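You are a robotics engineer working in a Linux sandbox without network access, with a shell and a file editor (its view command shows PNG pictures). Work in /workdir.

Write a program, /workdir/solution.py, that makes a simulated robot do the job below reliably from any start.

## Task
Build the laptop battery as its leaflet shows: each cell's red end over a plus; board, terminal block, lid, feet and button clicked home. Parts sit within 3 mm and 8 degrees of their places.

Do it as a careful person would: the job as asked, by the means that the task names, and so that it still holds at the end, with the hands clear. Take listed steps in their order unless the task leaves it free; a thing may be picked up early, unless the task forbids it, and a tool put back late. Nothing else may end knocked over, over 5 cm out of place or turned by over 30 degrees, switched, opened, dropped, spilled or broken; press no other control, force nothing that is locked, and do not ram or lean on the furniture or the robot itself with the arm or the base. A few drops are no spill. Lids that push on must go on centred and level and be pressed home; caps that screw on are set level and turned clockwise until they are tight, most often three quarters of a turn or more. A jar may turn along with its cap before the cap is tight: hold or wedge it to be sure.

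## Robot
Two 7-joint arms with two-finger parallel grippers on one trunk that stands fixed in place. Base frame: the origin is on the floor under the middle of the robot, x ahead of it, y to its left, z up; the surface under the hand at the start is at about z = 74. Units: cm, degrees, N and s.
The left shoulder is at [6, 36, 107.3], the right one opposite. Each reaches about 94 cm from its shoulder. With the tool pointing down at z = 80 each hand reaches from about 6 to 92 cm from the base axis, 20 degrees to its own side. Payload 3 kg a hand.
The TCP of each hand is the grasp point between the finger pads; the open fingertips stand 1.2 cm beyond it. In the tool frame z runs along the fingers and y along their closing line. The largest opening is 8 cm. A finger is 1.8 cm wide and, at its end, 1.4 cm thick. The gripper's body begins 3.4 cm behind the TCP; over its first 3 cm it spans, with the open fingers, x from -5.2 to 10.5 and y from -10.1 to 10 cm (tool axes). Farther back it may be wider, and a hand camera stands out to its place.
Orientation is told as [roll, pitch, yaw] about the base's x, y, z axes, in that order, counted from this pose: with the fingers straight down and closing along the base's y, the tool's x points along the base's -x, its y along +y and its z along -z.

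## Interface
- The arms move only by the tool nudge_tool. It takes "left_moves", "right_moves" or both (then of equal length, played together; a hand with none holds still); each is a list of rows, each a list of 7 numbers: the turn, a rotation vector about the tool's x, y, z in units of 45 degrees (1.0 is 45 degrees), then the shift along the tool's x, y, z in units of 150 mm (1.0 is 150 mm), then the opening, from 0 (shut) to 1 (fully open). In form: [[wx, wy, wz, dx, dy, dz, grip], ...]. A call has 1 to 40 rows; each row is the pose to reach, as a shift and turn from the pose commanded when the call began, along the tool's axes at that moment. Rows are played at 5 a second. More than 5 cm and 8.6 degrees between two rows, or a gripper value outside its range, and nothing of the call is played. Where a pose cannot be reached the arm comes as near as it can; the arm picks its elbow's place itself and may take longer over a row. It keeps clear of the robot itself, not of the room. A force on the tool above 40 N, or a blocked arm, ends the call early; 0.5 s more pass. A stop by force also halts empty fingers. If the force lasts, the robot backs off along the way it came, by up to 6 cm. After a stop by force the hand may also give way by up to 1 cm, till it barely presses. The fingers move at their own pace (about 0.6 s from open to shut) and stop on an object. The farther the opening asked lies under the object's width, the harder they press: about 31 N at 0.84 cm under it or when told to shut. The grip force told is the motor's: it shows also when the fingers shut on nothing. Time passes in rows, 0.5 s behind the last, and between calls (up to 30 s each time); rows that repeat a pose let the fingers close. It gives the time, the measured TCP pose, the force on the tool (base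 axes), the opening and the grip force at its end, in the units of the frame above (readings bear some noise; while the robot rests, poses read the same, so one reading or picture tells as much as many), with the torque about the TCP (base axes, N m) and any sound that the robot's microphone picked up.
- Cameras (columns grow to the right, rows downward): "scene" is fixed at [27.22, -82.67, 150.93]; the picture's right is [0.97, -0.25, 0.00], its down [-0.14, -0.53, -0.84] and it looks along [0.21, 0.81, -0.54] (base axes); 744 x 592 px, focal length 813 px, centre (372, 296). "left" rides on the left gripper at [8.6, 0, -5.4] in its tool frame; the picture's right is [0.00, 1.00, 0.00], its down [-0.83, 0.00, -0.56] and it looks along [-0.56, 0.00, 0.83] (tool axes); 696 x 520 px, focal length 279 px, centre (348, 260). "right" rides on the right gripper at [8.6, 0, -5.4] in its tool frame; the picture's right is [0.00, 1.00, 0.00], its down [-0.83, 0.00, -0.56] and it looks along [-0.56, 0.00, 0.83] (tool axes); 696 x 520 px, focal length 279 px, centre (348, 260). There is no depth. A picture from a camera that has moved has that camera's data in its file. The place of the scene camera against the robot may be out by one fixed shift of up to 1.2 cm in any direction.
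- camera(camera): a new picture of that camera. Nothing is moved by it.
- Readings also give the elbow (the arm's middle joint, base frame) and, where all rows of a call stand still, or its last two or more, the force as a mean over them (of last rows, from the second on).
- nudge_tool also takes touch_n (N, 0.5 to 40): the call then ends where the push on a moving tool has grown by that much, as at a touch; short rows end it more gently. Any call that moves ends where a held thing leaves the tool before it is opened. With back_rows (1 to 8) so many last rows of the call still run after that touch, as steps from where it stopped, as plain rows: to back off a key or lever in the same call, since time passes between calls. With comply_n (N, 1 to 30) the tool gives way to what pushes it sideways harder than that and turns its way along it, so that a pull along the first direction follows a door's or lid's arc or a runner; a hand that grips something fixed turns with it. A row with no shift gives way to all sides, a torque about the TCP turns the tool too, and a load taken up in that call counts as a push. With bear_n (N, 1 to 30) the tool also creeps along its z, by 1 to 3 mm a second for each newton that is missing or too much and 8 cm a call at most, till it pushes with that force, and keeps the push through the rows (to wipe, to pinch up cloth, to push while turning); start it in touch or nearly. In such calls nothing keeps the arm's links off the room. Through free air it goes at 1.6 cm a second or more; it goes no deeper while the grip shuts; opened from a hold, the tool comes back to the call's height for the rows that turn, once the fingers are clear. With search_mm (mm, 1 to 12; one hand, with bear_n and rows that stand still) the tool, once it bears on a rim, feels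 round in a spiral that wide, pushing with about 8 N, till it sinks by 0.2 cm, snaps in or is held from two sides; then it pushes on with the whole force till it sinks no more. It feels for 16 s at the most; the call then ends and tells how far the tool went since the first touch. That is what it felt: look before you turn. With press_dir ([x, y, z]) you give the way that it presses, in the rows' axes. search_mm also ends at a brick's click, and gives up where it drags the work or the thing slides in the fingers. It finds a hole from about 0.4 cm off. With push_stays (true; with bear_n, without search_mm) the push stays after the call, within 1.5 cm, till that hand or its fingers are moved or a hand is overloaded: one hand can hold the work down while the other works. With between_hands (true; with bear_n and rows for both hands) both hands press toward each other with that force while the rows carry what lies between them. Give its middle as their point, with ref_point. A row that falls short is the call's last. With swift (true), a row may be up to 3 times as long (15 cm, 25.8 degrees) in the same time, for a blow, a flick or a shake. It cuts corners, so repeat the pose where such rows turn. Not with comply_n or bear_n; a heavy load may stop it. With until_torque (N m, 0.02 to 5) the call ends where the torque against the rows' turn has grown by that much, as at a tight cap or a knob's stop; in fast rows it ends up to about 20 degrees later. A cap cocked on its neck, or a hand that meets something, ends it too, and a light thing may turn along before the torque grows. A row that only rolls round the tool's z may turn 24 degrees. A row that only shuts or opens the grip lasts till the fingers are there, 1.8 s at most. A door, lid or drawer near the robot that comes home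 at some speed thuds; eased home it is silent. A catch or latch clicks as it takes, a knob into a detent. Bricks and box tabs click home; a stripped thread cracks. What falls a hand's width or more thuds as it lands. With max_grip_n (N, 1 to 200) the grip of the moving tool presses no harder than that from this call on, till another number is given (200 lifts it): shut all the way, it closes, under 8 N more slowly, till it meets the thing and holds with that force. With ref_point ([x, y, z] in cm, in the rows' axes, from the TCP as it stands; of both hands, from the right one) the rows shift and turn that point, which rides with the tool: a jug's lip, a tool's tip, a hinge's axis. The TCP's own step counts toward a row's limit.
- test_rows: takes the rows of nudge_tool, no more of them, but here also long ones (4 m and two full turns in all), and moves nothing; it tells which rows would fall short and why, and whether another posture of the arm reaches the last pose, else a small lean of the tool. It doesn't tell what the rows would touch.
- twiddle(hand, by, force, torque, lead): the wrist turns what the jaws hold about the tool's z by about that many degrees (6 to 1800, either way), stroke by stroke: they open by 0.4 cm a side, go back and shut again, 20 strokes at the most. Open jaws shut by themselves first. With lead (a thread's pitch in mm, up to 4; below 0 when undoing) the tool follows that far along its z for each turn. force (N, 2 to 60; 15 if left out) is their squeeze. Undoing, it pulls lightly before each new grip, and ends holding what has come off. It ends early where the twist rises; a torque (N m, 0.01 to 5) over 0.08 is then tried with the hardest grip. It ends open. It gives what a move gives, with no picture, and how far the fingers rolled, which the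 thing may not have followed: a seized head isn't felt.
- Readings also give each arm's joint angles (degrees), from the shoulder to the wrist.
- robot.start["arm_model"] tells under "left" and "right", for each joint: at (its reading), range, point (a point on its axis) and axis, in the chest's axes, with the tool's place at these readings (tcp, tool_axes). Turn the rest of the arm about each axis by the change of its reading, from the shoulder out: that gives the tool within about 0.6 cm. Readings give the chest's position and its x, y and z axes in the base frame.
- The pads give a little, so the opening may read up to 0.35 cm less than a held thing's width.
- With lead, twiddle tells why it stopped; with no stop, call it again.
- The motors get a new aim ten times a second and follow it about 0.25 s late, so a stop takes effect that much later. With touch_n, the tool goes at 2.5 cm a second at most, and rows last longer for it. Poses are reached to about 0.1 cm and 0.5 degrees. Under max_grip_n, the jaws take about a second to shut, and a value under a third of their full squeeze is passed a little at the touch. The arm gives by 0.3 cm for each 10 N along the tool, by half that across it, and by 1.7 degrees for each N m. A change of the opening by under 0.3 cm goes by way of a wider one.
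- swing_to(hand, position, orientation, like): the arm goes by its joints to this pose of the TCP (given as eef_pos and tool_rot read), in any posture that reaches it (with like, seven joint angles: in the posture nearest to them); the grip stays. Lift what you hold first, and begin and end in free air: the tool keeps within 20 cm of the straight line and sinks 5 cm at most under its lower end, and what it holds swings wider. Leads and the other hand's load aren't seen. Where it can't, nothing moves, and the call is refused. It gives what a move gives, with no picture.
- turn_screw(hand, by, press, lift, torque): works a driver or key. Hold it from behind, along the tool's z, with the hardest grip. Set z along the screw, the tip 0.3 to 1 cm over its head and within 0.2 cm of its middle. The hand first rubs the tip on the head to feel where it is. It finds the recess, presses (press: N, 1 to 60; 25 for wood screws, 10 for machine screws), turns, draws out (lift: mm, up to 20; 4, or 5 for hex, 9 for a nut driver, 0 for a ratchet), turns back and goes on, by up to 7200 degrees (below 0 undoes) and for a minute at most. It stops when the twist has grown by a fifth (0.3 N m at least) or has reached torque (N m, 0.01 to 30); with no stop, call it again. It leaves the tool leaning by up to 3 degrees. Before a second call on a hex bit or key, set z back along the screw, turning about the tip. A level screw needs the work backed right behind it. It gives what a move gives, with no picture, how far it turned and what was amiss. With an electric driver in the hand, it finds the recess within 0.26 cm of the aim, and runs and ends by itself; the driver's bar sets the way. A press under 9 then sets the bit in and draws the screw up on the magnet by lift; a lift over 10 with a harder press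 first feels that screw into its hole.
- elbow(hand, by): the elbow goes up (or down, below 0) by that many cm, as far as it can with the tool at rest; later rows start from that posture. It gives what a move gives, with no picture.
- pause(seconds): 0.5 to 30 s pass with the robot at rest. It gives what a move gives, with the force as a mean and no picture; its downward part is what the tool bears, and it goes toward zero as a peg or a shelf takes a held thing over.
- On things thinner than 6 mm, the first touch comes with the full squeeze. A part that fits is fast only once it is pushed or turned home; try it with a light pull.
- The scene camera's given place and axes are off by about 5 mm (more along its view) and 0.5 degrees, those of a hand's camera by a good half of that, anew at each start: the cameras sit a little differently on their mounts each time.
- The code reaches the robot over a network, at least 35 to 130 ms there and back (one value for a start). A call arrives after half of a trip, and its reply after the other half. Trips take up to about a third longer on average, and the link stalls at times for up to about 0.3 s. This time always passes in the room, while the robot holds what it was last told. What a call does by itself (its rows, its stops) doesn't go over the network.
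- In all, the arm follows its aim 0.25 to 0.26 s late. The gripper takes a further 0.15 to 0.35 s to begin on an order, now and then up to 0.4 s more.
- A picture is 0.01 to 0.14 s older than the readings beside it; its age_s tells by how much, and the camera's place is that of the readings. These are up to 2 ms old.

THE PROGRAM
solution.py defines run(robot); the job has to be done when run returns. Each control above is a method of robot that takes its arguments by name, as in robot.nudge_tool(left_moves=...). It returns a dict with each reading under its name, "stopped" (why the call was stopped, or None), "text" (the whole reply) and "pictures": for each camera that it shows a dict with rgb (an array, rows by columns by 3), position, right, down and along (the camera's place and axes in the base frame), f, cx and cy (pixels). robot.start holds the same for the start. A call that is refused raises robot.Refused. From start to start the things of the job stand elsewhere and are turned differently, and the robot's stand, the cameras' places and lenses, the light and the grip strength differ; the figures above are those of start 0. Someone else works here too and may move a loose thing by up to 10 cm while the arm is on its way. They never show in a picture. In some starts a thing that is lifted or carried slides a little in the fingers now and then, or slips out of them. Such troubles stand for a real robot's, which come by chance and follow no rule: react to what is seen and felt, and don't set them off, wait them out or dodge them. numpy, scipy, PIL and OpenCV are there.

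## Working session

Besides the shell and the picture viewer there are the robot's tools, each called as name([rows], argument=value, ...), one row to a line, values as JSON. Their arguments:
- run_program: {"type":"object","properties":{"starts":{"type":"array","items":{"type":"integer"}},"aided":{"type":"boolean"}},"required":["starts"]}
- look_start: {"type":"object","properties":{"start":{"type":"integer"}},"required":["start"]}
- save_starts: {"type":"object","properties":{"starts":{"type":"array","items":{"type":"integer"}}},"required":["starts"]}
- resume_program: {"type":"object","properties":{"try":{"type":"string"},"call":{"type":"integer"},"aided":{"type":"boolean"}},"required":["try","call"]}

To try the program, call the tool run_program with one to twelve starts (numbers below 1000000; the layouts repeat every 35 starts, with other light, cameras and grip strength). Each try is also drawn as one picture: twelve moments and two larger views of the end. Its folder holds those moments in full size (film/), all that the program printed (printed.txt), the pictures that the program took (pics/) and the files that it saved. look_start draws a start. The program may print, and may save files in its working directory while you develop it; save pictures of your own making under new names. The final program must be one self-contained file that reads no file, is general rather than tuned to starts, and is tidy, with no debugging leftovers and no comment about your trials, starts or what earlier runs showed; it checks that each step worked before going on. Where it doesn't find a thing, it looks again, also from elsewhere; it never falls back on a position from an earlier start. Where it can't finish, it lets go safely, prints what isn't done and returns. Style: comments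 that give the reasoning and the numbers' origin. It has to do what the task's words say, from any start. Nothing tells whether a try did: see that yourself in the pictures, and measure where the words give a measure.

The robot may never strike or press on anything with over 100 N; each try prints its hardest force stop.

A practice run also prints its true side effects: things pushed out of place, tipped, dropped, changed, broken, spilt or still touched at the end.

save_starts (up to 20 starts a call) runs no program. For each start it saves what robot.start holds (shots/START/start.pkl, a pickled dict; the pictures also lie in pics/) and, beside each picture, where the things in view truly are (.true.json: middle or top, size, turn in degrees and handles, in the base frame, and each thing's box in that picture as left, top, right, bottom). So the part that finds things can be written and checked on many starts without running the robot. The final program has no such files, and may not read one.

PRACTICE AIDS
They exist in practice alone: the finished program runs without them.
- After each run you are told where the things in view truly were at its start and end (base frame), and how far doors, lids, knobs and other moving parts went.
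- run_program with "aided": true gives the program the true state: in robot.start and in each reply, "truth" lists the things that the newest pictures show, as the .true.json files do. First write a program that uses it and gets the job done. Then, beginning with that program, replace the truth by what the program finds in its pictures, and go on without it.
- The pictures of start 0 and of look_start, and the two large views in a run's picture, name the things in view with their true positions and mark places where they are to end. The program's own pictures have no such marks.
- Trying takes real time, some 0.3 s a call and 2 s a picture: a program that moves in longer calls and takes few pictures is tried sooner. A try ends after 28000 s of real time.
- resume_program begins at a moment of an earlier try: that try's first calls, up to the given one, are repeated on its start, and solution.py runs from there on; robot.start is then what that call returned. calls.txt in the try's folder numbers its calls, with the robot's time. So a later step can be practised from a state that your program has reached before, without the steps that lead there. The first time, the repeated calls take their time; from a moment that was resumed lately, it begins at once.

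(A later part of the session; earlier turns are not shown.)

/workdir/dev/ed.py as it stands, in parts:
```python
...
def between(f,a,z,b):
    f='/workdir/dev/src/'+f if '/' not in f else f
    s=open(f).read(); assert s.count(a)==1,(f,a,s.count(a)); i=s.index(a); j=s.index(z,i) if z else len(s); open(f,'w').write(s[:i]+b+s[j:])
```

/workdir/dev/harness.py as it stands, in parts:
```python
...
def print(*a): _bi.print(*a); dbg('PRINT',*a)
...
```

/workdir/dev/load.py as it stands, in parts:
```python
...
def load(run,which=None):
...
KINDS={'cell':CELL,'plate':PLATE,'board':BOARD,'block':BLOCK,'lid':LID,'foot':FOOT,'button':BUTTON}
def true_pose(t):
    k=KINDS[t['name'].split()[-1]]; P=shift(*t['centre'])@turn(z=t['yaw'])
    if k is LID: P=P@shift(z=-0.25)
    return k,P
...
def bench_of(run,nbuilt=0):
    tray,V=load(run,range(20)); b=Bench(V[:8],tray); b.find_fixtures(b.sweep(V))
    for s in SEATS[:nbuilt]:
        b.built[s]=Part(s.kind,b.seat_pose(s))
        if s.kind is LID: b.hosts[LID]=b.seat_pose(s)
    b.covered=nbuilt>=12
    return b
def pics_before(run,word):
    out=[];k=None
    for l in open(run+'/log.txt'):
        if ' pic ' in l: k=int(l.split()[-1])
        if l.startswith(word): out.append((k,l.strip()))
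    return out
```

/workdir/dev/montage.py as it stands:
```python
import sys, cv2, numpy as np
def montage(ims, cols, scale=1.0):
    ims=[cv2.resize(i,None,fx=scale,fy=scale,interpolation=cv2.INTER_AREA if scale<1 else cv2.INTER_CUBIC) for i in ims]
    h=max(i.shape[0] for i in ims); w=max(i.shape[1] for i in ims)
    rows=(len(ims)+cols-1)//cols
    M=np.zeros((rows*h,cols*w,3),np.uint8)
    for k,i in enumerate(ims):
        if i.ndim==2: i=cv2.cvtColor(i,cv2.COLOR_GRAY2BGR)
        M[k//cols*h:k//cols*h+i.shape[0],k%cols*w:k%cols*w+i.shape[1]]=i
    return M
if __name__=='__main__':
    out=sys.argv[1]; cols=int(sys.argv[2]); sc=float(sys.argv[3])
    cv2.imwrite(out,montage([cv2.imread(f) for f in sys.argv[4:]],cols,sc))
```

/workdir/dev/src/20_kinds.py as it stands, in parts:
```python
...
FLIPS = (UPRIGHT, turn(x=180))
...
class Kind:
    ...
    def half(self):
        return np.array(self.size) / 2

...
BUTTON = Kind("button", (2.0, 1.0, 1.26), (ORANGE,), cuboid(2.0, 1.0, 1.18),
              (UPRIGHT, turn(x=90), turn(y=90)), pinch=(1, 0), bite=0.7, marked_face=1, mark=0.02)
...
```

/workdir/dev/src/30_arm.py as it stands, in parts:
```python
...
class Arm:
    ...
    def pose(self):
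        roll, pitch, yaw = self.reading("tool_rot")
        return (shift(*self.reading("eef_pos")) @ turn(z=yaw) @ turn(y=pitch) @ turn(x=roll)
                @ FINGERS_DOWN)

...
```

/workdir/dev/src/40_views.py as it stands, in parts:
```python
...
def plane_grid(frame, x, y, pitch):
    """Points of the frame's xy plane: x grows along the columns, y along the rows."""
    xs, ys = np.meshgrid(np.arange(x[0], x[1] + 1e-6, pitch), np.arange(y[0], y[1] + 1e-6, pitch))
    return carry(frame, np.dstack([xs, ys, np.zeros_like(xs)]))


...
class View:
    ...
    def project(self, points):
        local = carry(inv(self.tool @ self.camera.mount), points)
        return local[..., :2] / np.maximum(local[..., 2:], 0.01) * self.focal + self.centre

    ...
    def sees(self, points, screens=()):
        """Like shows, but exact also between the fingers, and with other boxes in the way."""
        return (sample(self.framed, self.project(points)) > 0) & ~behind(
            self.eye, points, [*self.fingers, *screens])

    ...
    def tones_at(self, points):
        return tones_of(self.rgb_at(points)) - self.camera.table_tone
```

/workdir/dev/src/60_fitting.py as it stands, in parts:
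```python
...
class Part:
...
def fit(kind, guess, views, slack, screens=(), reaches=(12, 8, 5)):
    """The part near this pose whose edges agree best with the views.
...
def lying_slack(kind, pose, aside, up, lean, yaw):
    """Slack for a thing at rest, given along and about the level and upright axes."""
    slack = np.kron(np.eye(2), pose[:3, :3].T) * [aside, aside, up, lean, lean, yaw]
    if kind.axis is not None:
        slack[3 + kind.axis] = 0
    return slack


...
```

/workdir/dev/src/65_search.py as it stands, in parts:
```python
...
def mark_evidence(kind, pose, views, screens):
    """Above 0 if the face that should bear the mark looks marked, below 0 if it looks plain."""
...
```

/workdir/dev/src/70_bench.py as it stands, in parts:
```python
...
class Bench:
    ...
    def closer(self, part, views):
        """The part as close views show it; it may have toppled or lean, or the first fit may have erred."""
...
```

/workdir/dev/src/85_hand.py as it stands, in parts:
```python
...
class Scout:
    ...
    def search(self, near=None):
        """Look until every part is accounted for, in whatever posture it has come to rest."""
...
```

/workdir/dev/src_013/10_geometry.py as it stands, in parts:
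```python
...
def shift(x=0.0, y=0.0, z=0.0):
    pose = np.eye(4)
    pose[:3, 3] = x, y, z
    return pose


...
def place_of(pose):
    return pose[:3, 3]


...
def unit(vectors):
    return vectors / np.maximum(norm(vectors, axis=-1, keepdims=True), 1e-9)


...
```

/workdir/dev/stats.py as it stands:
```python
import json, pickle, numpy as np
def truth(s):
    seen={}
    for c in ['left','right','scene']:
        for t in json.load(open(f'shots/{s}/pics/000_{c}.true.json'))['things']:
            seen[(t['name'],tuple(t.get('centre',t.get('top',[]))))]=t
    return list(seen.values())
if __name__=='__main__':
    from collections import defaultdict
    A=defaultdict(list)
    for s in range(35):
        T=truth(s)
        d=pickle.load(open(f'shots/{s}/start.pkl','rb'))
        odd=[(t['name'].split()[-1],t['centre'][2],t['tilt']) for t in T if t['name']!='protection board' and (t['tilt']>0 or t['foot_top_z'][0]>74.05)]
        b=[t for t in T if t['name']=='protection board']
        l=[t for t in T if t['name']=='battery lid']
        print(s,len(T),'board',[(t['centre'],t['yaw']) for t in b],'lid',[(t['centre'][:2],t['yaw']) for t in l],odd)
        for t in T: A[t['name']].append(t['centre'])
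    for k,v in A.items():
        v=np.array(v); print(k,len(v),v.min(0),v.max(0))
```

```bash
cd /workdir && cat dev/ed.py && cat dev/load.py && cat dev/t_lid.py && cat dev/inject.py && cat lg && cat dev/slips.py
```

```text
def sub(f,a,b):
    f='/workdir/dev/src/'+f if '/' not in f else f
    s=open(f).read(); assert s.count(a)==1,(f,a,s.count(a)); open(f,'w').write(s.replace(a,b))
def between(f,a,z,b):
    f='/workdir/dev/src/'+f if '/' not in f else f
    s=open(f).read(); assert s.count(a)==1,(f,a,s.count(a)); i=s.index(a); j=s.index(z,i) if z else len(s); open(f,'w').write(s[:i]+b+s[j:])
import glob, json, sys, os, pickle, time
sys.path.insert(0,'/workdir/dev')
from montage import montage
from stats import truth
for _f in sorted(glob.glob('/workdir/dev/src/*.py')): exec(compile(open(_f).read(),_f,'exec'))
def load(run,which=None):
    cal=np.load(run+'/cal.npz'); meta=[json.loads(l) for l in open(run+'/views.jsonl')]
    meta=[m for m in meta if m['cam']=='left']
    files=sorted((f for f in glob.glob(run+'/pics/*_left.png') if not f.endswith('/000_left.png')),key=lambda f:int(os.path.basename(f).split('_')[0]))
    V=[]; cam=Camera(cal['mount'])
    for k,(f,m) in enumerate(zip(files,meta)):
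        if which is not None and k not in which: continue
        p=json.load(open(f[:-3]+'json')); p['rgb']=cv2.imread(f)[...,::-1]
        r,pi,y=m['rot']; tool=shift(*m['pos'])@turn(z=y)@turn(y=pi)@turn(x=r)@FINGERS_DOWN
        v=View(p,tool,m['w'],cam); v.raw=np.ascontiguousarray(p['rgb'][...,::-1]); v.truth=m['truth']; v.k=k; V.append(v)
    cam.table_tone=cal['tone'] if 'tone' in cal else table_tone(V[:6],cal['tray'])
    return cal['tray'],V
def start_of(run): return int(run.split('start')[-1])
SURVEYS=sorted(glob.glob('/workdir/runs/009_*')+glob.glob('/workdir/runs/010_*'),key=start_of)

KINDS={'cell':CELL,'plate':PLATE,'board':BOARD,'block':BLOCK,'lid':LID,'foot':FOOT,'button':BUTTON}
def true_pose(t):
    k=KINDS[t['name'].split()[-1]]; P=shift(*t['centre'])@turn(z=t['yaw'])
    if k is LID: P=P@shift(z=-0.25)
    return k,P
def overlay(v,kind,pose,r=None,size=200,gam=0.7,others=()):
    c=v.project(place_of(pose)); r=r or max(25,1.25*abs(v.project(corners((pose,kind.half)))-c).max()); sc=size/2/r
    M=np.array([[sc,0,size/2-sc*c[0]],[0,sc,size/2-sc*c[1]]])
    im=cv2.warpAffine(v.raw,M,(size,size),flags=cv2.INTER_CUBIC); im=(255*(im/255.)**gam).astype(np.uint8)
    for P,col in [(o,(255,255,0)) for o in others]+[(pose,(255,0,255))]:
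        for q in v.project(carry(P,outline_in(v,kind,P,())[0])):
            q=(M@np.r_[q,1]).round().astype(int)
            if 0<=q.min() and q.max()<size: im[q[1],q[0]]=col
    return im
def old_shots(r):
    S=pickle.load(open(f'runs/{r}_start0/shots.pkl','rb')); tray,V=load('runs/009_start0',range(6)); out=[]
    for p in S:
        m=p['reading']; r_,pi,y=m['left_tool_rot']; tool=shift(*m['left_eef_pos'])@turn(z=y)@turn(y=pi)@turn(x=r_)@FINGERS_DOWN
        v=View(p,tool,m['left_width'],V[0].camera); v.raw=np.ascontiguousarray(p['rgb'][...,::-1]); v.tag=p['tag']; v.truth=p['reply'].get('truth'); out.append(v)
    return tray,out
def dbg(*a): pass

np.set_printoptions(precision=2,suppress=True,linewidth=170)
def bench_of(run,nbuilt=0):
    tray,V=load(run,range(20)); b=Bench(V[:8],tray); b.find_fixtures(b.sweep(V))
    for s in SEATS[:nbuilt]:
        b.built[s]=Part(s.kind,b.seat_pose(s))
        if s.kind is LID: b.hosts[LID]=b.seat_pose(s)
    b.covered=nbuilt>=12
    return b
def pics_before(run,word):
    out=[];k=None
    for l in open(run+'/log.txt'):
        if ' pic ' in l: k=int(l.split()[-1])
        if l.startswith(word): out.append((k,l.strip()))
    return out
exec(open('dev/load.py').read())
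run='runs/017_start29'; b=bench_of(run,12); b.covered=True
tray,V=load(run,range(60,83))
t=[t for t in V[0].truth if t['name'].endswith('lid')][0]; print(t['centre'],t['yaw'],t['tilt'])
T=true_pose(t)[1]
t0=time.time()
for v in V[:0]:
    print(v.k,*['%s %s'%(place_of(g),g[:3,2]) for g in lids_by_label(v)])
print(time.time()-t0)
sw=b.sweep(V[:3],place_of(T)+[0,6,0],15)
for q in b.suspects(LID,sw,True):
    print(q.place,yaw_of(q.pose),q.pose[:3,2],q.score)
    q=b.closer(q,V[3:7]); print(q and (q.place,yaw_of(q.pose),q.pose[:3,2],q.score))
pickle.dump(q.pose,open('out/lid.pkl','wb'))
n=0
for run in SURVEYS[::3]:
    tray,V=load(run,range(20)); t=[t for v in V for t in v.truth if t['name'].endswith('lid')][0]
    e=[norm(place_of(g)-t['centre']) for v in V for g in lids_by_label(v)]
    print(run,len(e),sum(x<1 for x in e))
class FakeRobot:
    def __init__(s,n): s.start=pickle.load(open(f'shots/{n%35}/start.pkl','rb'))
B=Builder(FakeRobot(29)); B.bench=b; B.planner=Planner(B.arm,b); b.loose=[q]
p=B.plan(LID_SEAT); print(p.cost,bool(p.seat),B.arm.coordinates(p.part.pose@p.grip.tool),p.grip.width,p.grip.opening)


# ---- practice only: lets parts fall on purpose to exercise the recovery ----
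_INJ = dict(rng=None, left=None, dropped={})
_P = {'contact plate': 0.25, 'cell': 0.2, 'board': 0.5, 'terminal block': 0.5, 'lid': 0.4, 'foot': 0.3, 'button': 0.5}
_pick, _play, _head = Builder.pick, Arm.play, Builder.head_for
def _ipick(self, part, grip):
    if _INJ['rng'] is None: _INJ['rng'] = np.random.default_rng(int(abs(self.camera.table_tone[0]) * 1e6) % 100000)
    r = _INJ['rng']; _INJ['left'] = None
    _pick(self, part, grip)
    if r.random() < _P[part.kind.name] * 0.3 ** _INJ['dropped'].get(part.kind.name, 0): _INJ['left'] = (part.kind.name, r.random())
def _iplay(self, poses, trust=0.4, **options):
    if _INJ['left'] is None or options or self.opening > 0: return _play(self, poses, trust, **options)
    name, share = _INJ['left']; _INJ['left'] = None
    _INJ['dropped'][name] = _INJ['dropped'].get(name, 0) + 1
    k = int(share * (len(poses) - 2)); rows = self.rows(poses[:k + 1])['left_moves']
    rows += [list(rows[-1])]
    for row in rows[-3:]: row[6] = min(1.0, (self.width + 0.6) / 8)
    dbg('INJECT', name, share)
    self.robot.nudge_tool(left_moves=rows)
    self.reply = self.robot.nudge_tool(left_moves=[[0.0] * 7] * 2)
    self.aim = self.pose
    return 'the held thing left the tool'
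Builder.pick, Arm.play = _ipick, _iplay
#!/bin/sh
# lg RUN START FROM TO : log lines between two call numbers
awk -v a=$3 -v b=$4 '/^  \. /{n=$2+0} n>=a && n<=b' runs/$1_start$2/log.txt | grep -v '^     truth' | grep -v ' pic [0-9]*$' | sed -E 's/ q \[[^]]*\] e -?[0-9]+//; s/in row [0-9]+ \(left hand\): //; s/the force on the tool changed by as much as was asked/TOUCH/; s/; the com[a-z ]*//; s/\{.touch_n.: ([0-9.]*)\}/T\1/; s/, / /g' | cut -c1-${5:-150}
import re,sys,glob,numpy as np
pat=re.compile(r"\. (\d+) t(\d+) (\{.*?\})? ?\[(.*?)\] \[(.*?)\] F \[(.*?)\] w ([\d.]+) .* e -?\d+ (.*?)(?:\| +(\w+) \[(.*?)\] tilt (\d+))?$")
for d in sorted(glob.glob('runs/%s_*'%sys.argv[1]),key=lambda d:int(d.split('start')[1])):
    prev=None; plan=''; t0=None
    for l in open(d+'/log.txt'):
        if l.startswith('PLAN'): plan=l.strip(); prev=None; t0=None; gw=float(plan.split()[-1])
        m=pat.search(l)
        if not m or not plan: continue
        n,t,opt,pos,rot,F,w,note,name,p,tilt=m.groups(); w=float(w)
        holding=gw-0.25<w<gw+0.05
        if holding and t0 is None: t0=int(t)
        if 'left the tool' in note: print(d[9:],n,'OUT after %ds'%(int(t)-(t0 or 0)),plan[5:25],gw,'at',pos,rot,name,p)
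        if holding and p and name in plan:
            p=np.array(p.split(),float)
            if prev is not None and abs(p-prev[0]).max()>0.25: print(d[9:],n,'slide after %ds'%(int(t)-t0),name,gw,prev[0],'->',p,'tilt',prev[1],tilt,opt or '')
            prev=(p,tilt)
        elif not holding: prev=None
```

```bash
cd /workdir && export OMP_NUM_THREADS=1 && ./lg 019 1 490 525 200; python dev/check.py 019; python dev/slips.py 018
```

```text
  . 490 t852  [40.36 -3.39 84.11] [0.0 12.3 -96.5] F [0.5 -0.4 -0.1] w 7.98   
  . 492 t854  [47.7 -10.41 82.69] [0.1 25.0 -96.3] F [1.0 -0.4 -0.5] w 7.98   
  . 494 t855  [56.31 -5.04 84.21] [0.0 12.1 -96.5] F [0.5 -0.1 0.7] w 7.98   
  . 496 t857  [49.05 3.71 84.03] [0.0 12.2 -96.5] F [0.0 -0.4 -0.5] w 7.98   
MARK button [-0. -0.  1.] 0.9 [1.03 1.35 1.21]
MARK button [ 0.  0. -1.] -0.91 [16.52  3.29 10.54]
EXAMINED button [49.13  2.99 74.69] 0.0 [49.08  2.8  74.61] [-0. -0.  1.] 0.81
PLAN button True 0.48 [49.08  2.8  75.78  0.   -0.    0.   -6.67] 1.0
  . 498 t861  [49.07 2.81 80.58] [0.0 0.0 -6.6] F [-0.6 -0.4 -0.2] w 2.38   
THERE button False 1 0.3 [ 0.   -0.01 -0.   -0.    0.05 -0.04] 0.86 0.95 True
  . 500 t863 T8.0 [49.09 2.82 77.05] [0.0 0.0 -6.7] F [-0.4 0.7 -0.5] w 2.38   
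  . 501 t866 T4.0 [49.03 2.83 75.79] [0.0 0.0 -6.7] F [0.6 0.2 0.5] w 2.38   
  . 502 t868  [49.03 2.83 75.78] [0.0 0.0 -6.7] F [0.5 0.1 0.3] w 0.89   | utton [-0.1 -0.   1.1] tilt 180
  . 503 t870  [49.02 2.78 81.1] [0.0 0.0 -6.7] F [0.1 -0.5 0.3] w 0.89   | utton [-0.1  0.   1.1] tilt 180
  . 504 t873  [58.7 21.72 81.09] [-0.1 -0.1 -89.6] F [-0.5 -0.2 0.4] w 0.89   | utton [-0.   0.   1.1] tilt 180
HELD button [-0.1   0.    1.12] [ 0.05 -0.    0.06 -0.    0.28 -0.01] 0.58 wide [ 0.07 -0.    0.03 -0.01  0.8   0.  ] 0.56
HOST [0.05 0.04 0.03 0.   0.   0.01] 0.71
  . 506 t875 T8.0 [58.73 21.74 79.64] [0.0 0.4 -90.1] F [0.5 -0.7 0.2] w 0.89   | utton [-0. -0.  1.] tilt 180
  . 507 t877 T4.0 [58.82 21.72 78.99] [0.1 0.4 -90.1] F [-0.5 0.9 2.6] w 0.89   | utton [-0.1 -0.   1.1] tilt 180
LOWERED button -0.05 5
  . 508 t879 T26.0 [58.81 21.67 78.97] [0.4 0.2 -90.2] F [-0.3 0.3 4.8] w 0.89 TOUCH| utton [-0.1 -0.   1.1] tilt 180
PRESSED [ 0.08 -0.08 -0.07] 5
  . 509 t881  [58.8 21.63 78.98] [0.3 0.2 -90.2] F [-0.4 0.1 -0.2] w 1.3   | utton [-0.  -0.   1.1] tilt 180
  . 510 t882  [58.78 21.72 80.49] [0.3 0.2 -90.2] F [0.0 0.7 -0.3] w 1.3   
THERE button False 1 1.0 [-0.08 -0.05 -0.01  0.05  0.6   0.05] 0.68 0.55 True
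  . 512 t883  [58.69 21.61 80.48] [-0.3 -0.1 -89.7] F [-0.4 0.7 -0.3] w 0.01   
  . 513 t887 T26.0 [58.79 21.69 79.79] [-0.1 -0.2 -89.7] F [0.1 0.7 3.1] w 0.01 TOUCH| utton [-0.1  0.   1.9] tilt 180
FINGERTIP button -0.0 5
  . 514 t888  [58.68 21.7 80.44] [-0.1 -0.2 -89.7] F [-0.1 0.3 0.5] w 0.01   
  . 515 t889  [58.69 21.68 80.49] [0.1 0.3 -90.2] F [0.1 0.6 -0.4] w 0.01   
  . 516 t893 T35.0 [58.89 21.64 79.76] [0.3 0.0 -89.9] F [0.3 0.7 4.3] w 0.01 TOUCH| utton [-0.  -0.1  1.9] tilt 179
FINGERTIP button -0.03 5
  . 517 t894  [58.7 21.62 80.48] [-0.2 0.2 -89.9] F [0.6 0.3 0.4] w 0.01   
PRINT The button is down at its place but no click was heard.
  . 518 t895  [58.73 21.63 80.9] [-0.1 0.2 -89.9] F [-0.1 0.4 -0.1] w 0.01   
  . 519 t896  [58.65 15.51 80.84] [-0.2 0.2 -89.9] F [0.1 0.1 0.0] w 0.01   
  . 520 t900 T26.0 [58.79 15.52 78.52] [-0.1 0.1 -89.9] F [-0.8 0.5 4.7] w 0.01   | y lid [-0.1  0.   1.6] tilt 0
  . 521 t903 T26.0 [58.79 15.55 78.52] [0.3 0.0 -89.8] F [-0.4 1.5 2.4] w 0.01 TOUCH| y lid [-0.  -0.1  1.6] tilt 0
FINGERTIP lid 0.01 5
  . 522 t904  [58.81 15.63 80.83] [0.4 0.0 -89.8] F [0.7 0.3 0.3] w 0.01   
  . 523 t906  [58.73 26.31 80.81] [-0.1 -0.1 -90.1] F [0.4 1.0 0.5] w 0.01   
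  . 524 t910 T26.0 [58.79 26.27 79.49] [0.1 -0.1 -90.0] F [-0.5 0.9 3.6] w 0.01 TOUCH|  foot [ 0.  -0.1  1.7] tilt 0
FINGERTIP foot 0.0 5
  . 525 t911  [58.73 26.22 80.81] [0.0 -0.1 -90.1] F [-0.9 -0.1 0.3] w 0.01   
019_start1 seen 12 worst [0.2 1. ] own 0.13 snap 5 pop 0 thud 0 searches 1 boardtries 2 setbacks 3 ['REAL 970 cpu 30']
019_start3 seen 12 worst [0.18 1.  ] own 0.13 snap 6 pop 0 thud 0 searches 1 boardtries 2 setbacks 3 ['REAL 951 cpu 26']
019_start4 seen 10 worst [0.15 1.  ] own 0.14 snap 0 pop 0 thud 0 searches 0 boardtries 0 setbacks 7 ['REAL 1173 cpu 95']
019_start7 seen 12 worst [0.13 1.  ] own 0.13 snap 6 pop 0 thud 0 searches 0 boardtries 1 setbacks 6 ['REAL 984 cpu 33']
019_start12 seen 10 worst [0.15 1.  ] own 0.16 snap 0 pop 0 thud 0 searches 1 boardtries 0 setbacks 13 ['REAL 1293 cpu 127']
019_start30 seen 0 worst [0 0] own 9.00 snap 0 pop 0 thud 0 searches 0 boardtries 0 setbacks 10 ['REAL 2669 cpu 1771']
019_start32 seen 11 worst [ 0.5 76. ] own 0.17 snap 0 pop 0 thud 0 searches 1 boardtries 0 setbacks 10 ['REAL 925 cpu 102']
019_start33 seen 9 worst [0.18 1.  ] own 0.17 snap 0 pop 0 thud 1 searches 2 boardtries 0 setbacks 8 ['REAL 1941 cpu 191']
start10 258 OUT after 9s cell False 0.83 [72. 6.5 at 55.36, 0.29, 79.79 -0.7, -9.2, -109.0 None None
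start15 94 OUT after 4s contact plate True 0 0.48 at 58.72, 31.03, 80.44 0.5, 0.2, 12.8 None None
start15 404 OUT after 5s cell False 4.08 [ 71 1.8 at 66.3, 53.09, 81.04 14.1, -1.2, 53.2 None None
start16 171 OUT after 5s cell True 1.05 [  40 1.8 at 59.64, 28.49, 79.76 -0.3, 0.2, -92.8 None None
start29 70 OUT after 4s contact plate True 0 0.48 at 67.44, 34.4, 80.55 0.2, -0.5, -22.1 None None
```

```bash
cd /workdir && export OMP_NUM_THREADS=1 && grep -n -E 'MARK|EXAMINED|INJECT|PLAN button|PRINT' runs/019_start1/log.txt | tail -20; grep -E ' pic ' runs/019_start1/log.txt | tail -32 | head -26; cat dev/pics.py; grep -h 'MARK' runs/01[5-9]_*/log.txt | awk '$0 !~ / -0\.[0-9]+ \[/' | head -60
```

```text
527:EXAMINED lid [69.63 23.18 74.71] 0.59 [69.91 20.4  74.68] [ 0. -0.  1.] 0.86
624:PLAN button True 2.46 [  52.12   21.18   76.04    4.8    -5.11    0.   -137.08] 1.0
634:INJECT button 0.66
637:PRINT Looking again, as the hand did not arrive (the held thing left the tool).
658:MARK button [-0.59 -0.81  0.  ] 0.41 [5.16 3.86 9.42]
659:MARK button [ 0.59  0.81 -0.  ] 0.39 [7.72 5.1  9.61]
660:EXAMINED button [50.71 20.98 74.49] 0.64 [50.72 20.98 74.5 ] [ 0.59  0.81 -0.  ] 0.62
661:PLAN button False 4.12 [ 50.72  20.98  75.81  -0.02   0.02   0.   -36.14] 1.26
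670:INJECT button 0.51
673:PRINT Looking again, as the hand did not arrive (the held thing left the tool).
695:MARK button [-0.59 -0.8   0.08] 0.46 [ 7.86  4.53 17.22]
696:MARK button [ 0.59  0.8  -0.08] 0.33 [ 5.5   2.97 10.9 ]
697:EXAMINED button [59.08 20.97 78.27] 0.65 [59.11 20.98 78.19] [-0.59 -0.8   0.08] 0.61
698:PLAN button False 4.74 [ 58.74  20.5   79.31  21.16 -16.24   0.    53.89] 2.0
724:MARK button [-0. -0.  1.] 0.9 [1.03 1.35 1.21]
725:MARK button [ 0.  0. -1.] -0.91 [16.52  3.29 10.54]
726:EXAMINED button [49.13  2.99 74.69] 0.0 [49.08  2.8  74.61] [-0. -0.  1.] 0.81
727:PLAN button True 0.48 [49.08  2.8  75.78  0.   -0.    0.   -6.67] 1.0
760:PRINT The button is down at its place, but no click was heard.
798:PRINT The battery is built.
  . 398 pic 87
  . 404 pic 88
  . 410 pic 89
  . 416 pic 90
  . 425 pic 91
  . 430 pic 92
  . 440 pic 93
  . 442 pic 94
  . 444 pic 95
  . 446 pic 96
  . 448 pic 97
  . 450 pic 98
  . 452 pic 99
  . 454 pic 100
  . 463 pic 101
  . 465 pic 102
  . 467 pic 103
  . 469 pic 104
  . 471 pic 105
  . 473 pic 106
  . 475 pic 107
  . 477 pic 108
  . 491 pic 109
  . 493 pic 110
  . 495 pic 111
  . 497 pic 112
exec(open('dev/load.py').read())
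ims=[]
for a in sys.argv[1:]:
    r,s,ks=a.split(':'); tray,V=load(f'runs/{r}_start{s}',[int(k) for k in ks.split(',')])
    ims+=[(255*(v.raw/255.)**0.75).astype(np.uint8) for v in V]
cv2.imwrite('out/a.png',montage(ims,2))
MARK terminal block [0.79 0.61 0.  ] 0.39 [17.74 13.86 19.98]
MARK terminal block [-0.79 -0.61 -0.  ] 0.37 [4.07 5.75 5.65]
MARK terminal block [-0.02 -0.04  1.  ] 0.92 [11.98 11.16 18.19]
MARK terminal block [-0.01 -0.02  1.  ] 0.91 [11.25 11.15 17.82]
MARK terminal block [-0.01 -0.03  1.  ] 0.91 [10.96 11.16 17.48]
MARK terminal block [-0.01 -0.02  1.  ] 0.91 [11.23 11.36 18.11]
MARK terminal block [-0.   -0.03  1.  ] 0.93 [19.7   5.28 11.34]
MARK terminal block [-0.01 -0.01  1.  ] 0.9 [20.88 12.12 21.64]
MARK terminal block [-0.   -0.01  1.  ] 0.9 [11.83 11.4  18.18]
MARK terminal block [-0.01 -0.99 -0.1 ] 0.25 [14.    6.79  6.78]
MARK terminal block [0.01 0.99 0.1 ] 0.42 [19.38 12.81 18.  ]
MARK terminal block [-0.  0.  1.] 0.9 [14.76  6.76 13.93]
MARK terminal block [-0.   -0.03  1.  ] 0.91 [10.78 10.86 17.28]
MARK foot [ 0. -0. -1.] 0.9 [1.61 0.27 0.37]
MARK foot [-0. -0. -1.] 0.9 [1.35 0.41 0.41]
MARK terminal block [ 0. -0.  1.] 0.91 [14.99 11.64 21.5 ]
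MARK terminal block [-0. -0.  1.] 0.9 [10.36  9.31 14.03]
MARK button [-0.59 -0.81  0.  ] 0.41 [5.16 3.86 9.42]
MARK button [ 0.59  0.81 -0.  ] 0.39 [7.72 5.1  9.61]
MARK button [-0.59 -0.8   0.08] 0.46 [ 7.86  4.53 17.22]
MARK button [ 0.59  0.8  -0.08] 0.33 [ 5.5   2.97 10.9 ]
MARK button [-0. -0.  1.] 0.9 [1.03 1.35 1.21]
MARK terminal block [ 0.94  0.35 -0.  ] 0.37 [4.13 4.57 6.08]
MARK terminal block [-0.94 -0.35  0.  ] 0.38 [17.17 11.62 18.92]
MARK terminal block [-0.  0.  1.] 0.9 [20.91 11.37 19.77]
MARK foot [-0.01  0.   -1.  ] 0.91 [0.37 0.3  0.35]
```

```bash
cd /workdir && export OMP_NUM_THREADS=1 && cat > dev/t_btn.py <<'E'
exec(open('dev/load.py').read())
run='runs/019_start1'
tray,V=load(run,range(92,114))
ims=[]
for v in V:
    ts=[t for t in (v.truth or []) if t['name'].endswith('button')]
    if not ts: continue
    t=ts[0]; c=v.project(np.array(t['centre']))
    r=30; size=240; sc=size/2/r
    M=np.array([[sc,0,size/2-sc*c[0]],[0,sc,size/2-sc*c[1]]])
    im=cv2.warpAffine(v.raw,M,(size,size),flags=cv2.INTER_CUBIC)
    cv2.putText(im,'%d t%d'%(v.k,t['tilt']),(3,15),0,0.5,(255,0,0),1)
    ims.append(im)
cv2.imwrite('out/a.png',montage(ims,6))
print(ts[0])
E
python dev/t_btn.py
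```

```text
Traceback (most recent call last):
  File "/workdir/dev/t_btn.py", line 15, in <module>
    print(ts[0])
          ~~^^^
IndexError: list index out of range
```

View /workdir/out/a.png

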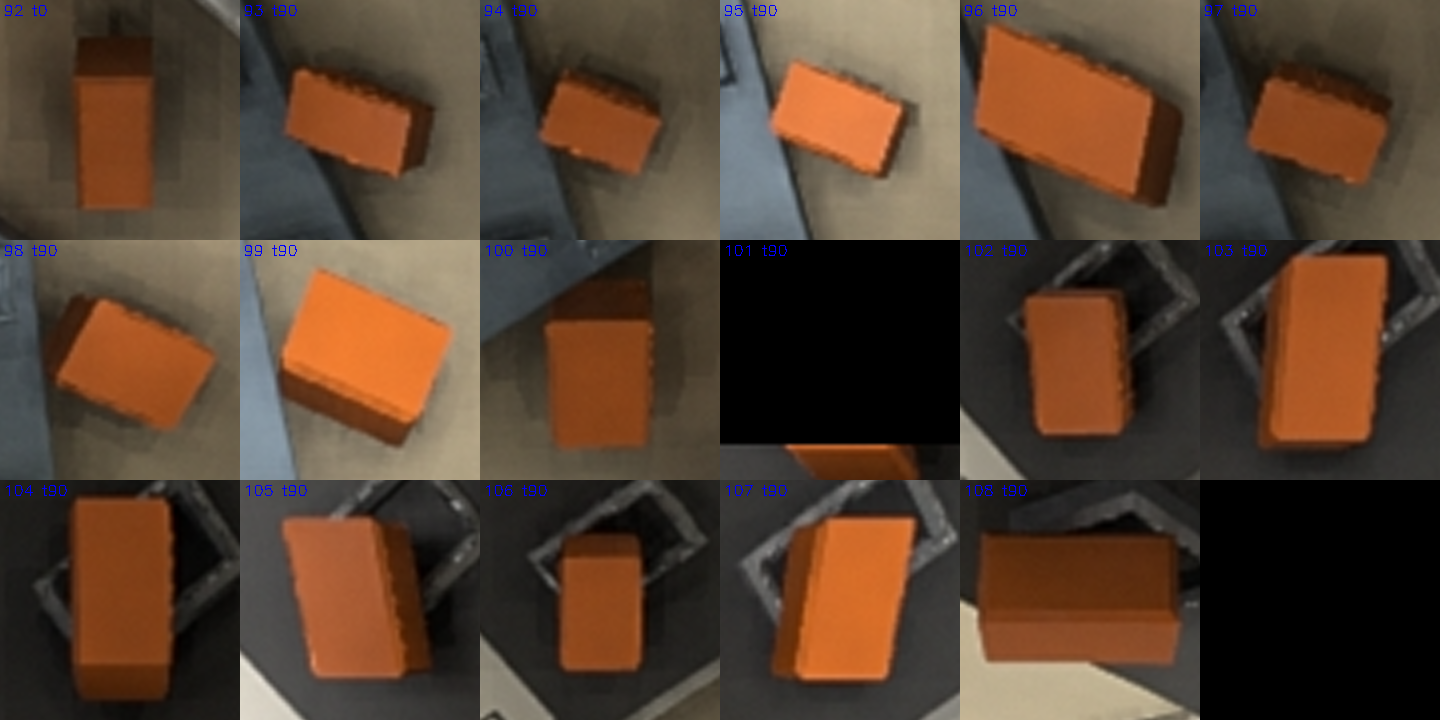

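```bash
cd /workdir && export OMP_NUM_THREADS=1 && cat > dev/t_btn.py <<'E'
exec(open('dev/load.py').read())
ims=[]
def crop(v,c,tag):
    c=v.project(np.array(c))
    r=26; size=240; sc=size/2/r
    M=np.array([[sc,0,size/2-sc*c[0]],[0,sc,size/2-sc*c[1]]])
    im=cv2.warpAffine(v.raw,M,(size,size),flags=cv2.INTER_CUBIC)
    cv2.putText(im,tag,(3,15),0,0.5,(255,0,0),1)
    ims.append(im)
tray,V=load('runs/019_start1',range(109,117))
for v in V[:5]: crop(v,[49.08,2.8,74.61],'%d flipped'%v.k)
for v in V[6:7]: crop(v,[58.8,21.7,77.9],'%d flipped'%v.k)
for run in sorted(glob.glob('runs/018_*'))[:6]:
    n=len(glob.glob(run+'/pics/*_left.png'))-1
    tray,V=load(run,range(n-6,n))
    ts=[t for v in V for t in (v.truth or []) if t['name'].endswith('button')]
    if not ts: continue
    for v in V[-4:-1]: crop(v,ts[-1]['centre'],'%s %d'%(run[-2:],v.k))
cv2.imwrite('out/a.png',montage(ims,6))
E
python dev/t_btn.py
```

```text
(no output)
```

View /workdir/out/a.png

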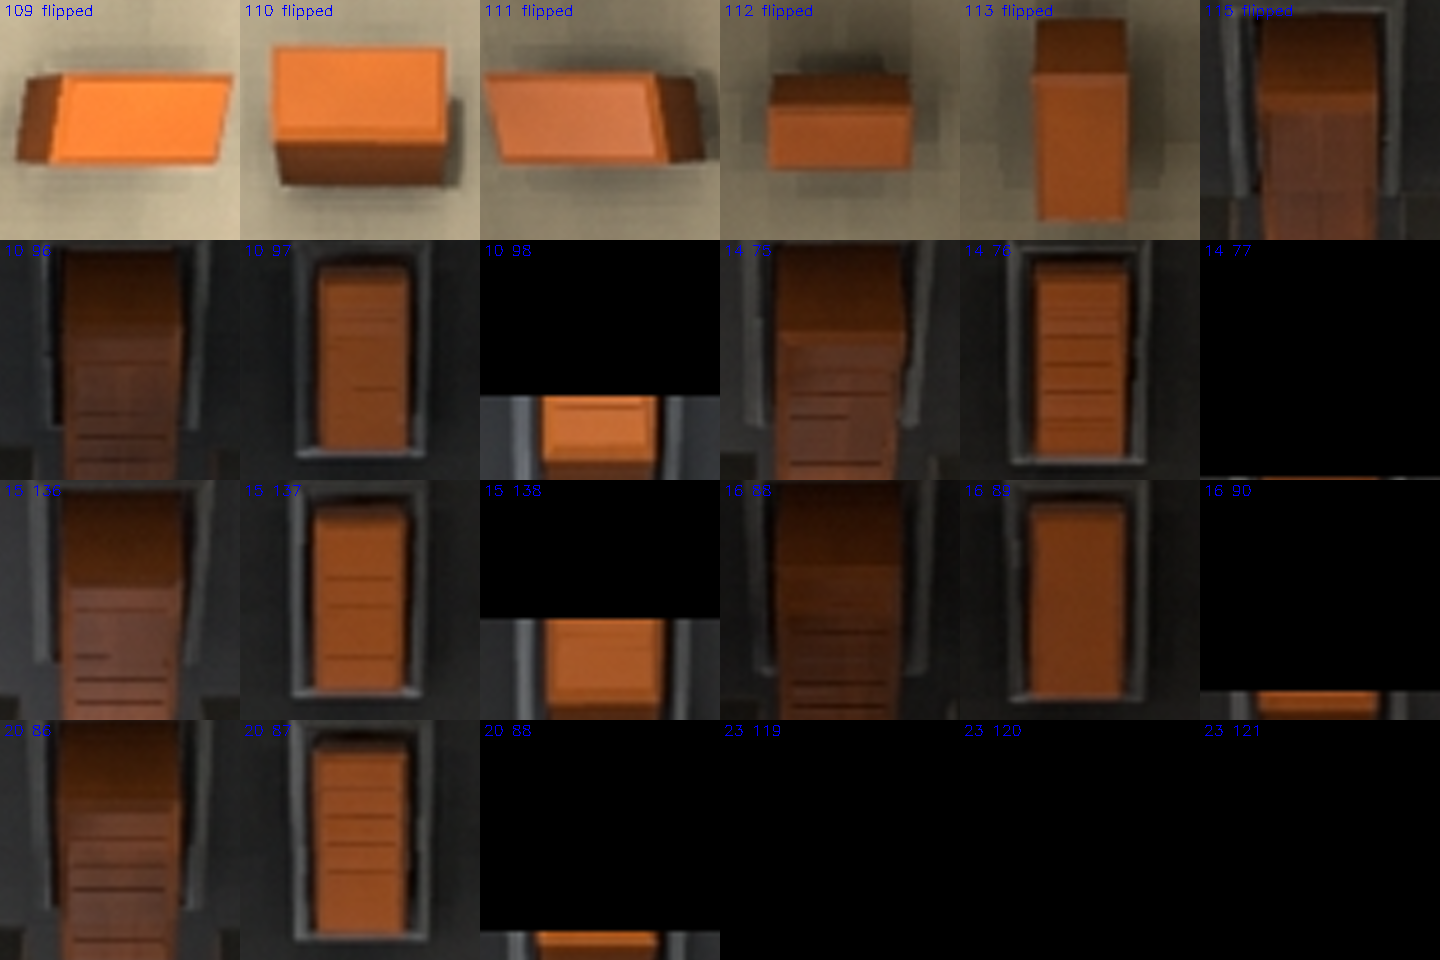

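```bash
cd /workdir && export OMP_NUM_THREADS=1 && for r in 011 012 013 014 015 016 017 018 019; do echo == $r $(ls -d runs/${r}_* | wc -l) inj $(cat runs/${r}_*/log.txt | grep -c INJECT); python dev/slips.py $r 2>/dev/null | cut -c1-110; done
```

```text
== 011 1 inj 0
== 012 12 inj 0
== 013 12 inj 0
start1 319 OUT after 6s lid True 2.78 [73.83 2.62 at 63.93, 15.08, 82.91 0.2, 0.2, -72.3 None None
start5 121 OUT after 5s cell True 0.3 [38.67 1.8 at 57.46, 26.45, 80.7 0.2, -0.2, 76.2 None None
start5 135 slide after 4s cell 1.8 [ 0.1 -0.   0.9] -> [0.1 0.  1.3] tilt 0 0 
start5 250 OUT after 8s cell False 17.03 [ 5 1.8 at 45.08, 20.23, 80.86 -16.5, 15.6, -72.0 None None
start5 346 OUT after 4s lid True 2.25 [73.52 2.62 at 58.63, 15.47, 81.45 -0.1, 0.2, -0.2 None None
start5 359 OUT after 2s lid True 2.01 [65.25 2.62 at 65.26, 18.57, 79.69 -0.3, 10.2, 1.3 None None
start5 398 OUT after 1s lid True 2.0 [65.75  2.62 at 65.71, 18.31, 79.5 -0.1, 10.2, -0.4 None None
start6 226 slide after 6s cell 6.5 [-0.  -0.   0.7] -> [ 0.1 -0.1  1. ] tilt 0 20 
start6 386 OUT after 1s lid True 2.25 [74.01 2.62 at 74.01, 20.09, 78.85 -0.3, 0.3, 0.3 None None
start9 120 OUT after 4s cell True 0.25 [65.4 1.8 at 65.45, 30.23, 80.77 0.0, 0.1, 88.3 None None
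start9 210 OUT after 2s cell False 11.67 [ 6 6.5 at 61.69, 38.96, 80.59 -0.6, 0.1, -87.6 None None
start17 49 OUT after 4s contact plate True 0 0.48 at 48.55, 47.66, 80.88 -0.5, -0.3, 0.4 None None
== 014 3 inj 0
== 015 3 inj 0
start5 156 slide after 5s cell 1.8 [-0.  -0.   0.8] -> [-0.  -0.   1.1] tilt 0 0 
start5 490 OUT after 4s cell True 2.4 [  43. 1.8 at 47.42, -3.85, 79.91 3.1, 8.3, 174.4 None None
start8 146 OUT after 2s contact plate True 0 0.48 at 32.0, -3.27, 80.29 0.0, 0.0, -103.5 None None
start8 370 OUT after 5s cell False 0.0 [ 68. 6.5 at 65.6, 35.12, 79.58 0.1, -0.2, -40.6 None None
== 016 3 inj 0
start5 255 OUT after 9s cell False 9.83 [ 52 1.8 at 44.27, 0.89, 79.4 14.9, 9.7, -31.3 None None
start21 242 slide after 2s cell 1.8 [-1.7 -0.1  0.8] -> [-1.7 -0.   1.1] tilt 1 5 
== 017 12 inj 0
start8 316 OUT after 2s cell True 1.13 [  61 1.8 at 61.55, 28.32, 79.72 0.2, 0.3, 167.6 None None
start10 616 slide after 58s block 3.6 [0.2 0.  1.2] -> [-0.2 -0.   1.2] tilt 2 22 {'touch_n': 4.0}
start17 227 OUT after 5s cell True 5.63 [ 62. 1.8 at 49.91, 42.27, 80.17 -0.2, -24.4, 96.7 None None
start17 431 slide after 12s block 1.0 [0.3 0.  1.2] -> [ 0.7 -0.   2. ] tilt 0 0 {'touch_n': 2.0}
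start22 109 OUT after 5s contact plate True 0 0.48 at 63.55, 11.97, 80.35 -0.3, -0.1, -0.2 None None
start29 314 OUT after 10s lid True 6.16 [76.61 2.62 at 63.76, 31.33, 81.32 0.1, -0.2, -176.6 None None
start31 540 slide after 6s board 0.0 [-0.1  0.1  2.1] -> [-0.   0.1  1.8] tilt 51 51 {'touch_n': 4.0}
== 018 12 inj 0
start10 258 OUT after 9s cell False 0.83 [72. 6.5 at 55.36, 0.29, 79.79 -0.7, -9.2, -109.0 None None
start15 94 OUT after 4s contact plate True 0 0.48 at 58.72, 31.03, 80.44 0.5, 0.2, 12.8 None None
start15 404 OUT after 5s cell False 4.08 [ 71 1.8 at 66.3, 53.09, 81.04 14.1, -1.2, 53.2 None None
start16 171 OUT after 5s cell True 1.05 [  40 1.8 at 59.64, 28.49, 79.76 -0.3, 0.2, -92.8 None None
start29 70 OUT after 4s contact plate True 0 0.48 at 67.44, 34.4, 80.55 0.2, -0.5, -22.1 None None
== 019 8 inj 20
start4 466 slide after 10s board 0.0 [-0.   0.   1.7] -> [-0.1  0.   1.4] tilt 90 90 {'touch_n': 4.0}
start7 245 OUT after 2s cell True 0.4 [ 51.2 1.8 at 51.24, 32.56, 79.71 0.0, 0.0, -17.9 None None
start7 402 OUT after 2s cell True 0.95 [  49 1.8 at 50.48, 0.59, 79.89 0.1, 0.0, 153.9 None None
start7 424 OUT after 2s cell True 0.74 [  50 1.8 at 49.93, 0.1, 79.83 0.0, 0.2, 150.3 None None
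```

```bash
cd /workdir && export OMP_NUM_THREADS=1 && cat > dev/t_mark.py <<'E'
exec(open('dev/load.py').read())
def rough(kind,pose,v):
    face = pose @ shift(z=kind.marked_face * kind.half[2])
    pts = plane_grid(face, *np.outer(kind.half[:2], (-0.55, 0.55)), 0.04)
    f=kind.marked_face * unit(v.eye - place_of(face)) @ pose[:3, 2] * v.sees(pts.reshape(-1,3)).all()
    if f<0.15: return None
    t=v.tones_at(pts).astype(np.float32)
    if kind.half[1]>kind.half[0]: t=t.swapaxes(0,1)
    d=t[:,3:]-t[:,:-3]
    return '%.2f:%.1f/%.1f'%(f,100*np.sqrt(d[...,0].var(1).mean()),100*d[...,0].mean(0).std())
def show(tag,kind,pose,V):
    for fl in FLIPS:
        r=[rough(kind,pose@fl,v) for v in V]
        if any(r): print(tag,(pose@fl)[:3,2],*[x for x in r if x])
run='runs/019_start1'; b=bench_of(run,15)
for ks,pl in ((range(96,100),[50.72,20.98,74.5]),(range(104,108),[59.11,20.98,78.19]),(range(109,113),[49.08,2.8,74.61])):
    tray,V=load(run,ks)
    q=b.closer(Part(BUTTON,shift(*pl)),V); show('btn',BUTTON,q.pose,V)
for run in sorted(glob.glob('runs/018_*')):
    n=len(glob.glob(run+'/pics/*_left.png'))-1
    tray,V=load(run,range(n-5,n))
    ts=[t for v in V for t in (v.truth or []) if t['name'].endswith('button')]
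    if not ts or ts[-1]['centre'][2]<77: continue
    q=fit(BUTTON,true_pose(ts[-1])[1],V[1:-1],lying_slack(BUTTON,true_pose(ts[-1])[1],0.1,0.1,0.1,2))
    show(run[-2:],BUTTON,q.pose,V[:-1])
E
python dev/t_mark.py
```

```text
btn [ 0.59  0.81 -0.  ] 0.39:7.1/5.7
btn [-0.59 -0.81  0.  ] 0.41:2.8/2.1
btn [0.6  0.79 0.1 ] 0.49:7.8/5.1
btn [-0.6  -0.79 -0.1 ] 0.30:2.2/1.0
btn [-0. -0.  1.] 0.90:0.5/0.3 0.90:0.4/0.1 0.89:0.5/0.3 0.90:0.7/0.4
10 [-0.  0.  1.] 0.69:35.7/35.6 0.67:6.2/6.0 0.98:3.9/3.5
14 [-0.  0.  1.] 0.69:44.8/44.6 0.63:8.0/7.4 0.98:9.5/9.4
15 [-0.  0.  1.] 0.66:27.6/26.3 0.62:10.6/10.2 0.98:5.4/5.3
16 [-0.  0.  1.] 0.68:37.5/37.4 0.67:10.9/10.5 0.98:1.0/0.7
20 [ 0. -0.  1.] 0.71:40.9/40.6 0.68:9.9/9.8 0.98:7.2/7.1
24 [ 0. -0.  1.] 0.68:46.4/46.4 0.67:12.3/12.2 0.98:2.6/2.5
26 [-0.  0.  1.] 0.66:34.4/34.2 0.61:11.1/11.1 0.98:5.7/5.6
27 [-0.  0.  1.] 0.69:42.3/42.1 0.67:8.9/8.8 0.98:6.3/6.2
28 [0. 0. 1.] 0.67:29.1/29.1 0.62:5.5/5.4 0.98:2.5/2.4
29 [-0.  0.  1.] 0.67:28.1/27.8 0.62:10.6/10.6 0.98:3.1/2.7
31 [0. 0. 1.] 0.69:41.8/41.6 0.66:4.0/3.8 0.98:5.6/5.6
```

```bash
cd /workdir && export OMP_NUM_THREADS=1 && cat > /tmp/e.py <<'E'
exec(open('/workdir/dev/ed.py').read())
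between('65_search.py','def mark_evidence(','class Sweep','''def mark_evidence(kind, pose, views, screens):
    """Above 0 if the face that should bear the mark looks marked, below 0 if it looks plain."""
    face = pose @ shift(z=kind.marked_face * kind.half[2])
    points = plane_grid(face, *np.outer(kind.half[:2], (-0.55, 0.55)), 0.04)

    def facing(view):
        return (kind.marked_face * unit(view.eye - place_of(face)) @ pose[:3, 2] > 0.25
                and view.sees(points.reshape(-1, 3), screens).all())

    def roughness(view):
        lengthwise = view.tones_at(points).mean(int(kind.half[1] > kind.half[0]))
        return norm(np.std(lengthwise[3:] - lengthwise[:-3], axis=0))

    dbg('MARK', kind.name, pose[:3, 2], *(100 * float(roughness(view)) for view in filter(facing, views)))
    return np.log(max(map(roughness, filter(facing, views)), default=kind.mark) / kind.mark)


''')
E
python /tmp/e.py; cat > dev/t_mark.py <<'E'
exec(open('dev/load.py').read())
def dbg(*a):
    if a[0]=='MARK' and len(a)>3: print('   ',a[1],a[2],np.round(a[3:],1))
import re
for run in sorted(glob.glob('runs/01[5-9]_*')):
    L=[(k,l) for k,l in pics_before(run,'EXAMINED') if re.search('block|foot|button',l) and l.count('[')==3]
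    if not L: continue
    try: b=bench_of(run,0)
    except Exception as e: continue
    for k,l in L:
        kind=KINDS[l.split(' [')[0].split()[-1]]; pl=np.array(re.findall(r'\[(.*?)\]',l)[1].split(),float)
        tray,V=load(run,range(k-3,k+1))
        t=min((t for v in V for t in v.truth or [] if t['name'].endswith(kind.name.split()[-1])),key=lambda t:norm(pl-t['centre']),default=None)
        print(run,k,t and t['tilt'])
        b.closer(Part(kind,shift(*pl)),V)
E
python dev/t_mark.py
```

```text
runs/015_start21 75 90
    terminal block [0.79 0.61 0.  ] [30.5]
    terminal block [-0.79 -0.61 -0.  ] [1.5]
runs/017_start10 80 0
    terminal block [-0.   -0.03  1.  ] [33.3 51.4 38.5 33.3]
runs/017_start10 90 0
    terminal block [-0.   -0.02  1.  ] [37.6 33.5 33.9 50.7]
runs/017_start10 100 0
    terminal block [-0.   -0.03  1.  ] [37.  32.7 33.  52.8]
runs/017_start10 110 0
    terminal block [ 0.   -0.03  1.  ] [38.5 31.9 33.6 52.4]
runs/017_start10 120 0
    terminal block [ 0.   -0.05  1.  ] [31.9 33.5 29.2 46.8]
runs/017_start10 130 0
    terminal block [ 0. -0.  1.] [33.3 51.  38.2 33.1]
runs/017_start10 140 0
    terminal block [ 0.01 -0.    1.  ] [32.8 54.7 38.8 31.9]
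runs/017_start10 148 83
    terminal block [0.01 0.99 0.11] [29.9]
runs/017_start10 156 0
    terminal block [-0.  0.  1.] [29.4 43.9 37.4 30.2]
runs/017_start10 169 0
    terminal block [ 0.01 -0.03  1.  ] [37.2 32.8 33.4 54.1]
runs/017_start10 183 0
    foot [-0. -0. -1.] [0.2 0.6 0.3 0.2]
runs/017_start17 73 0
    foot [-0.  0. -1.] [0.4 0.6 0.6 0.5]
runs/017_start17 100 0
    terminal block [ 0. -0.  1.] [37.8 48.8 46.1 29.5]
runs/017_start8 80 0
    terminal block [-0.  0.  1.] [21.2 31.3 29.6 35.3]
runs/019_start1 99 90
    button [-0.59 -0.81  0.  ] [3.2]
    button [ 0.59  0.81 -0.  ] [6.7]
runs/019_start1 107 90
    button [-0.59 -0.81  0.07] [2.6]
    button [ 0.59  0.81 -0.07] [5.4]
runs/019_start1 112 None
    button [-0. -0.  1.] [0.6 0.4 0.5 0.7]
runs/019_start3 92 90
    terminal block [ 0.93  0.35 -0.  ] [2.3]
    terminal block [-0.93 -0.35  0.  ] [39.3]
runs/019_start3 97 0
    terminal block [-0.  0.  1.] [33.5 45.5 41.6 34. ]
runs/019_start7 132 0
    foot [-0.01  0.   -1.  ] [0.3 0.4 0.4 0.2]
```

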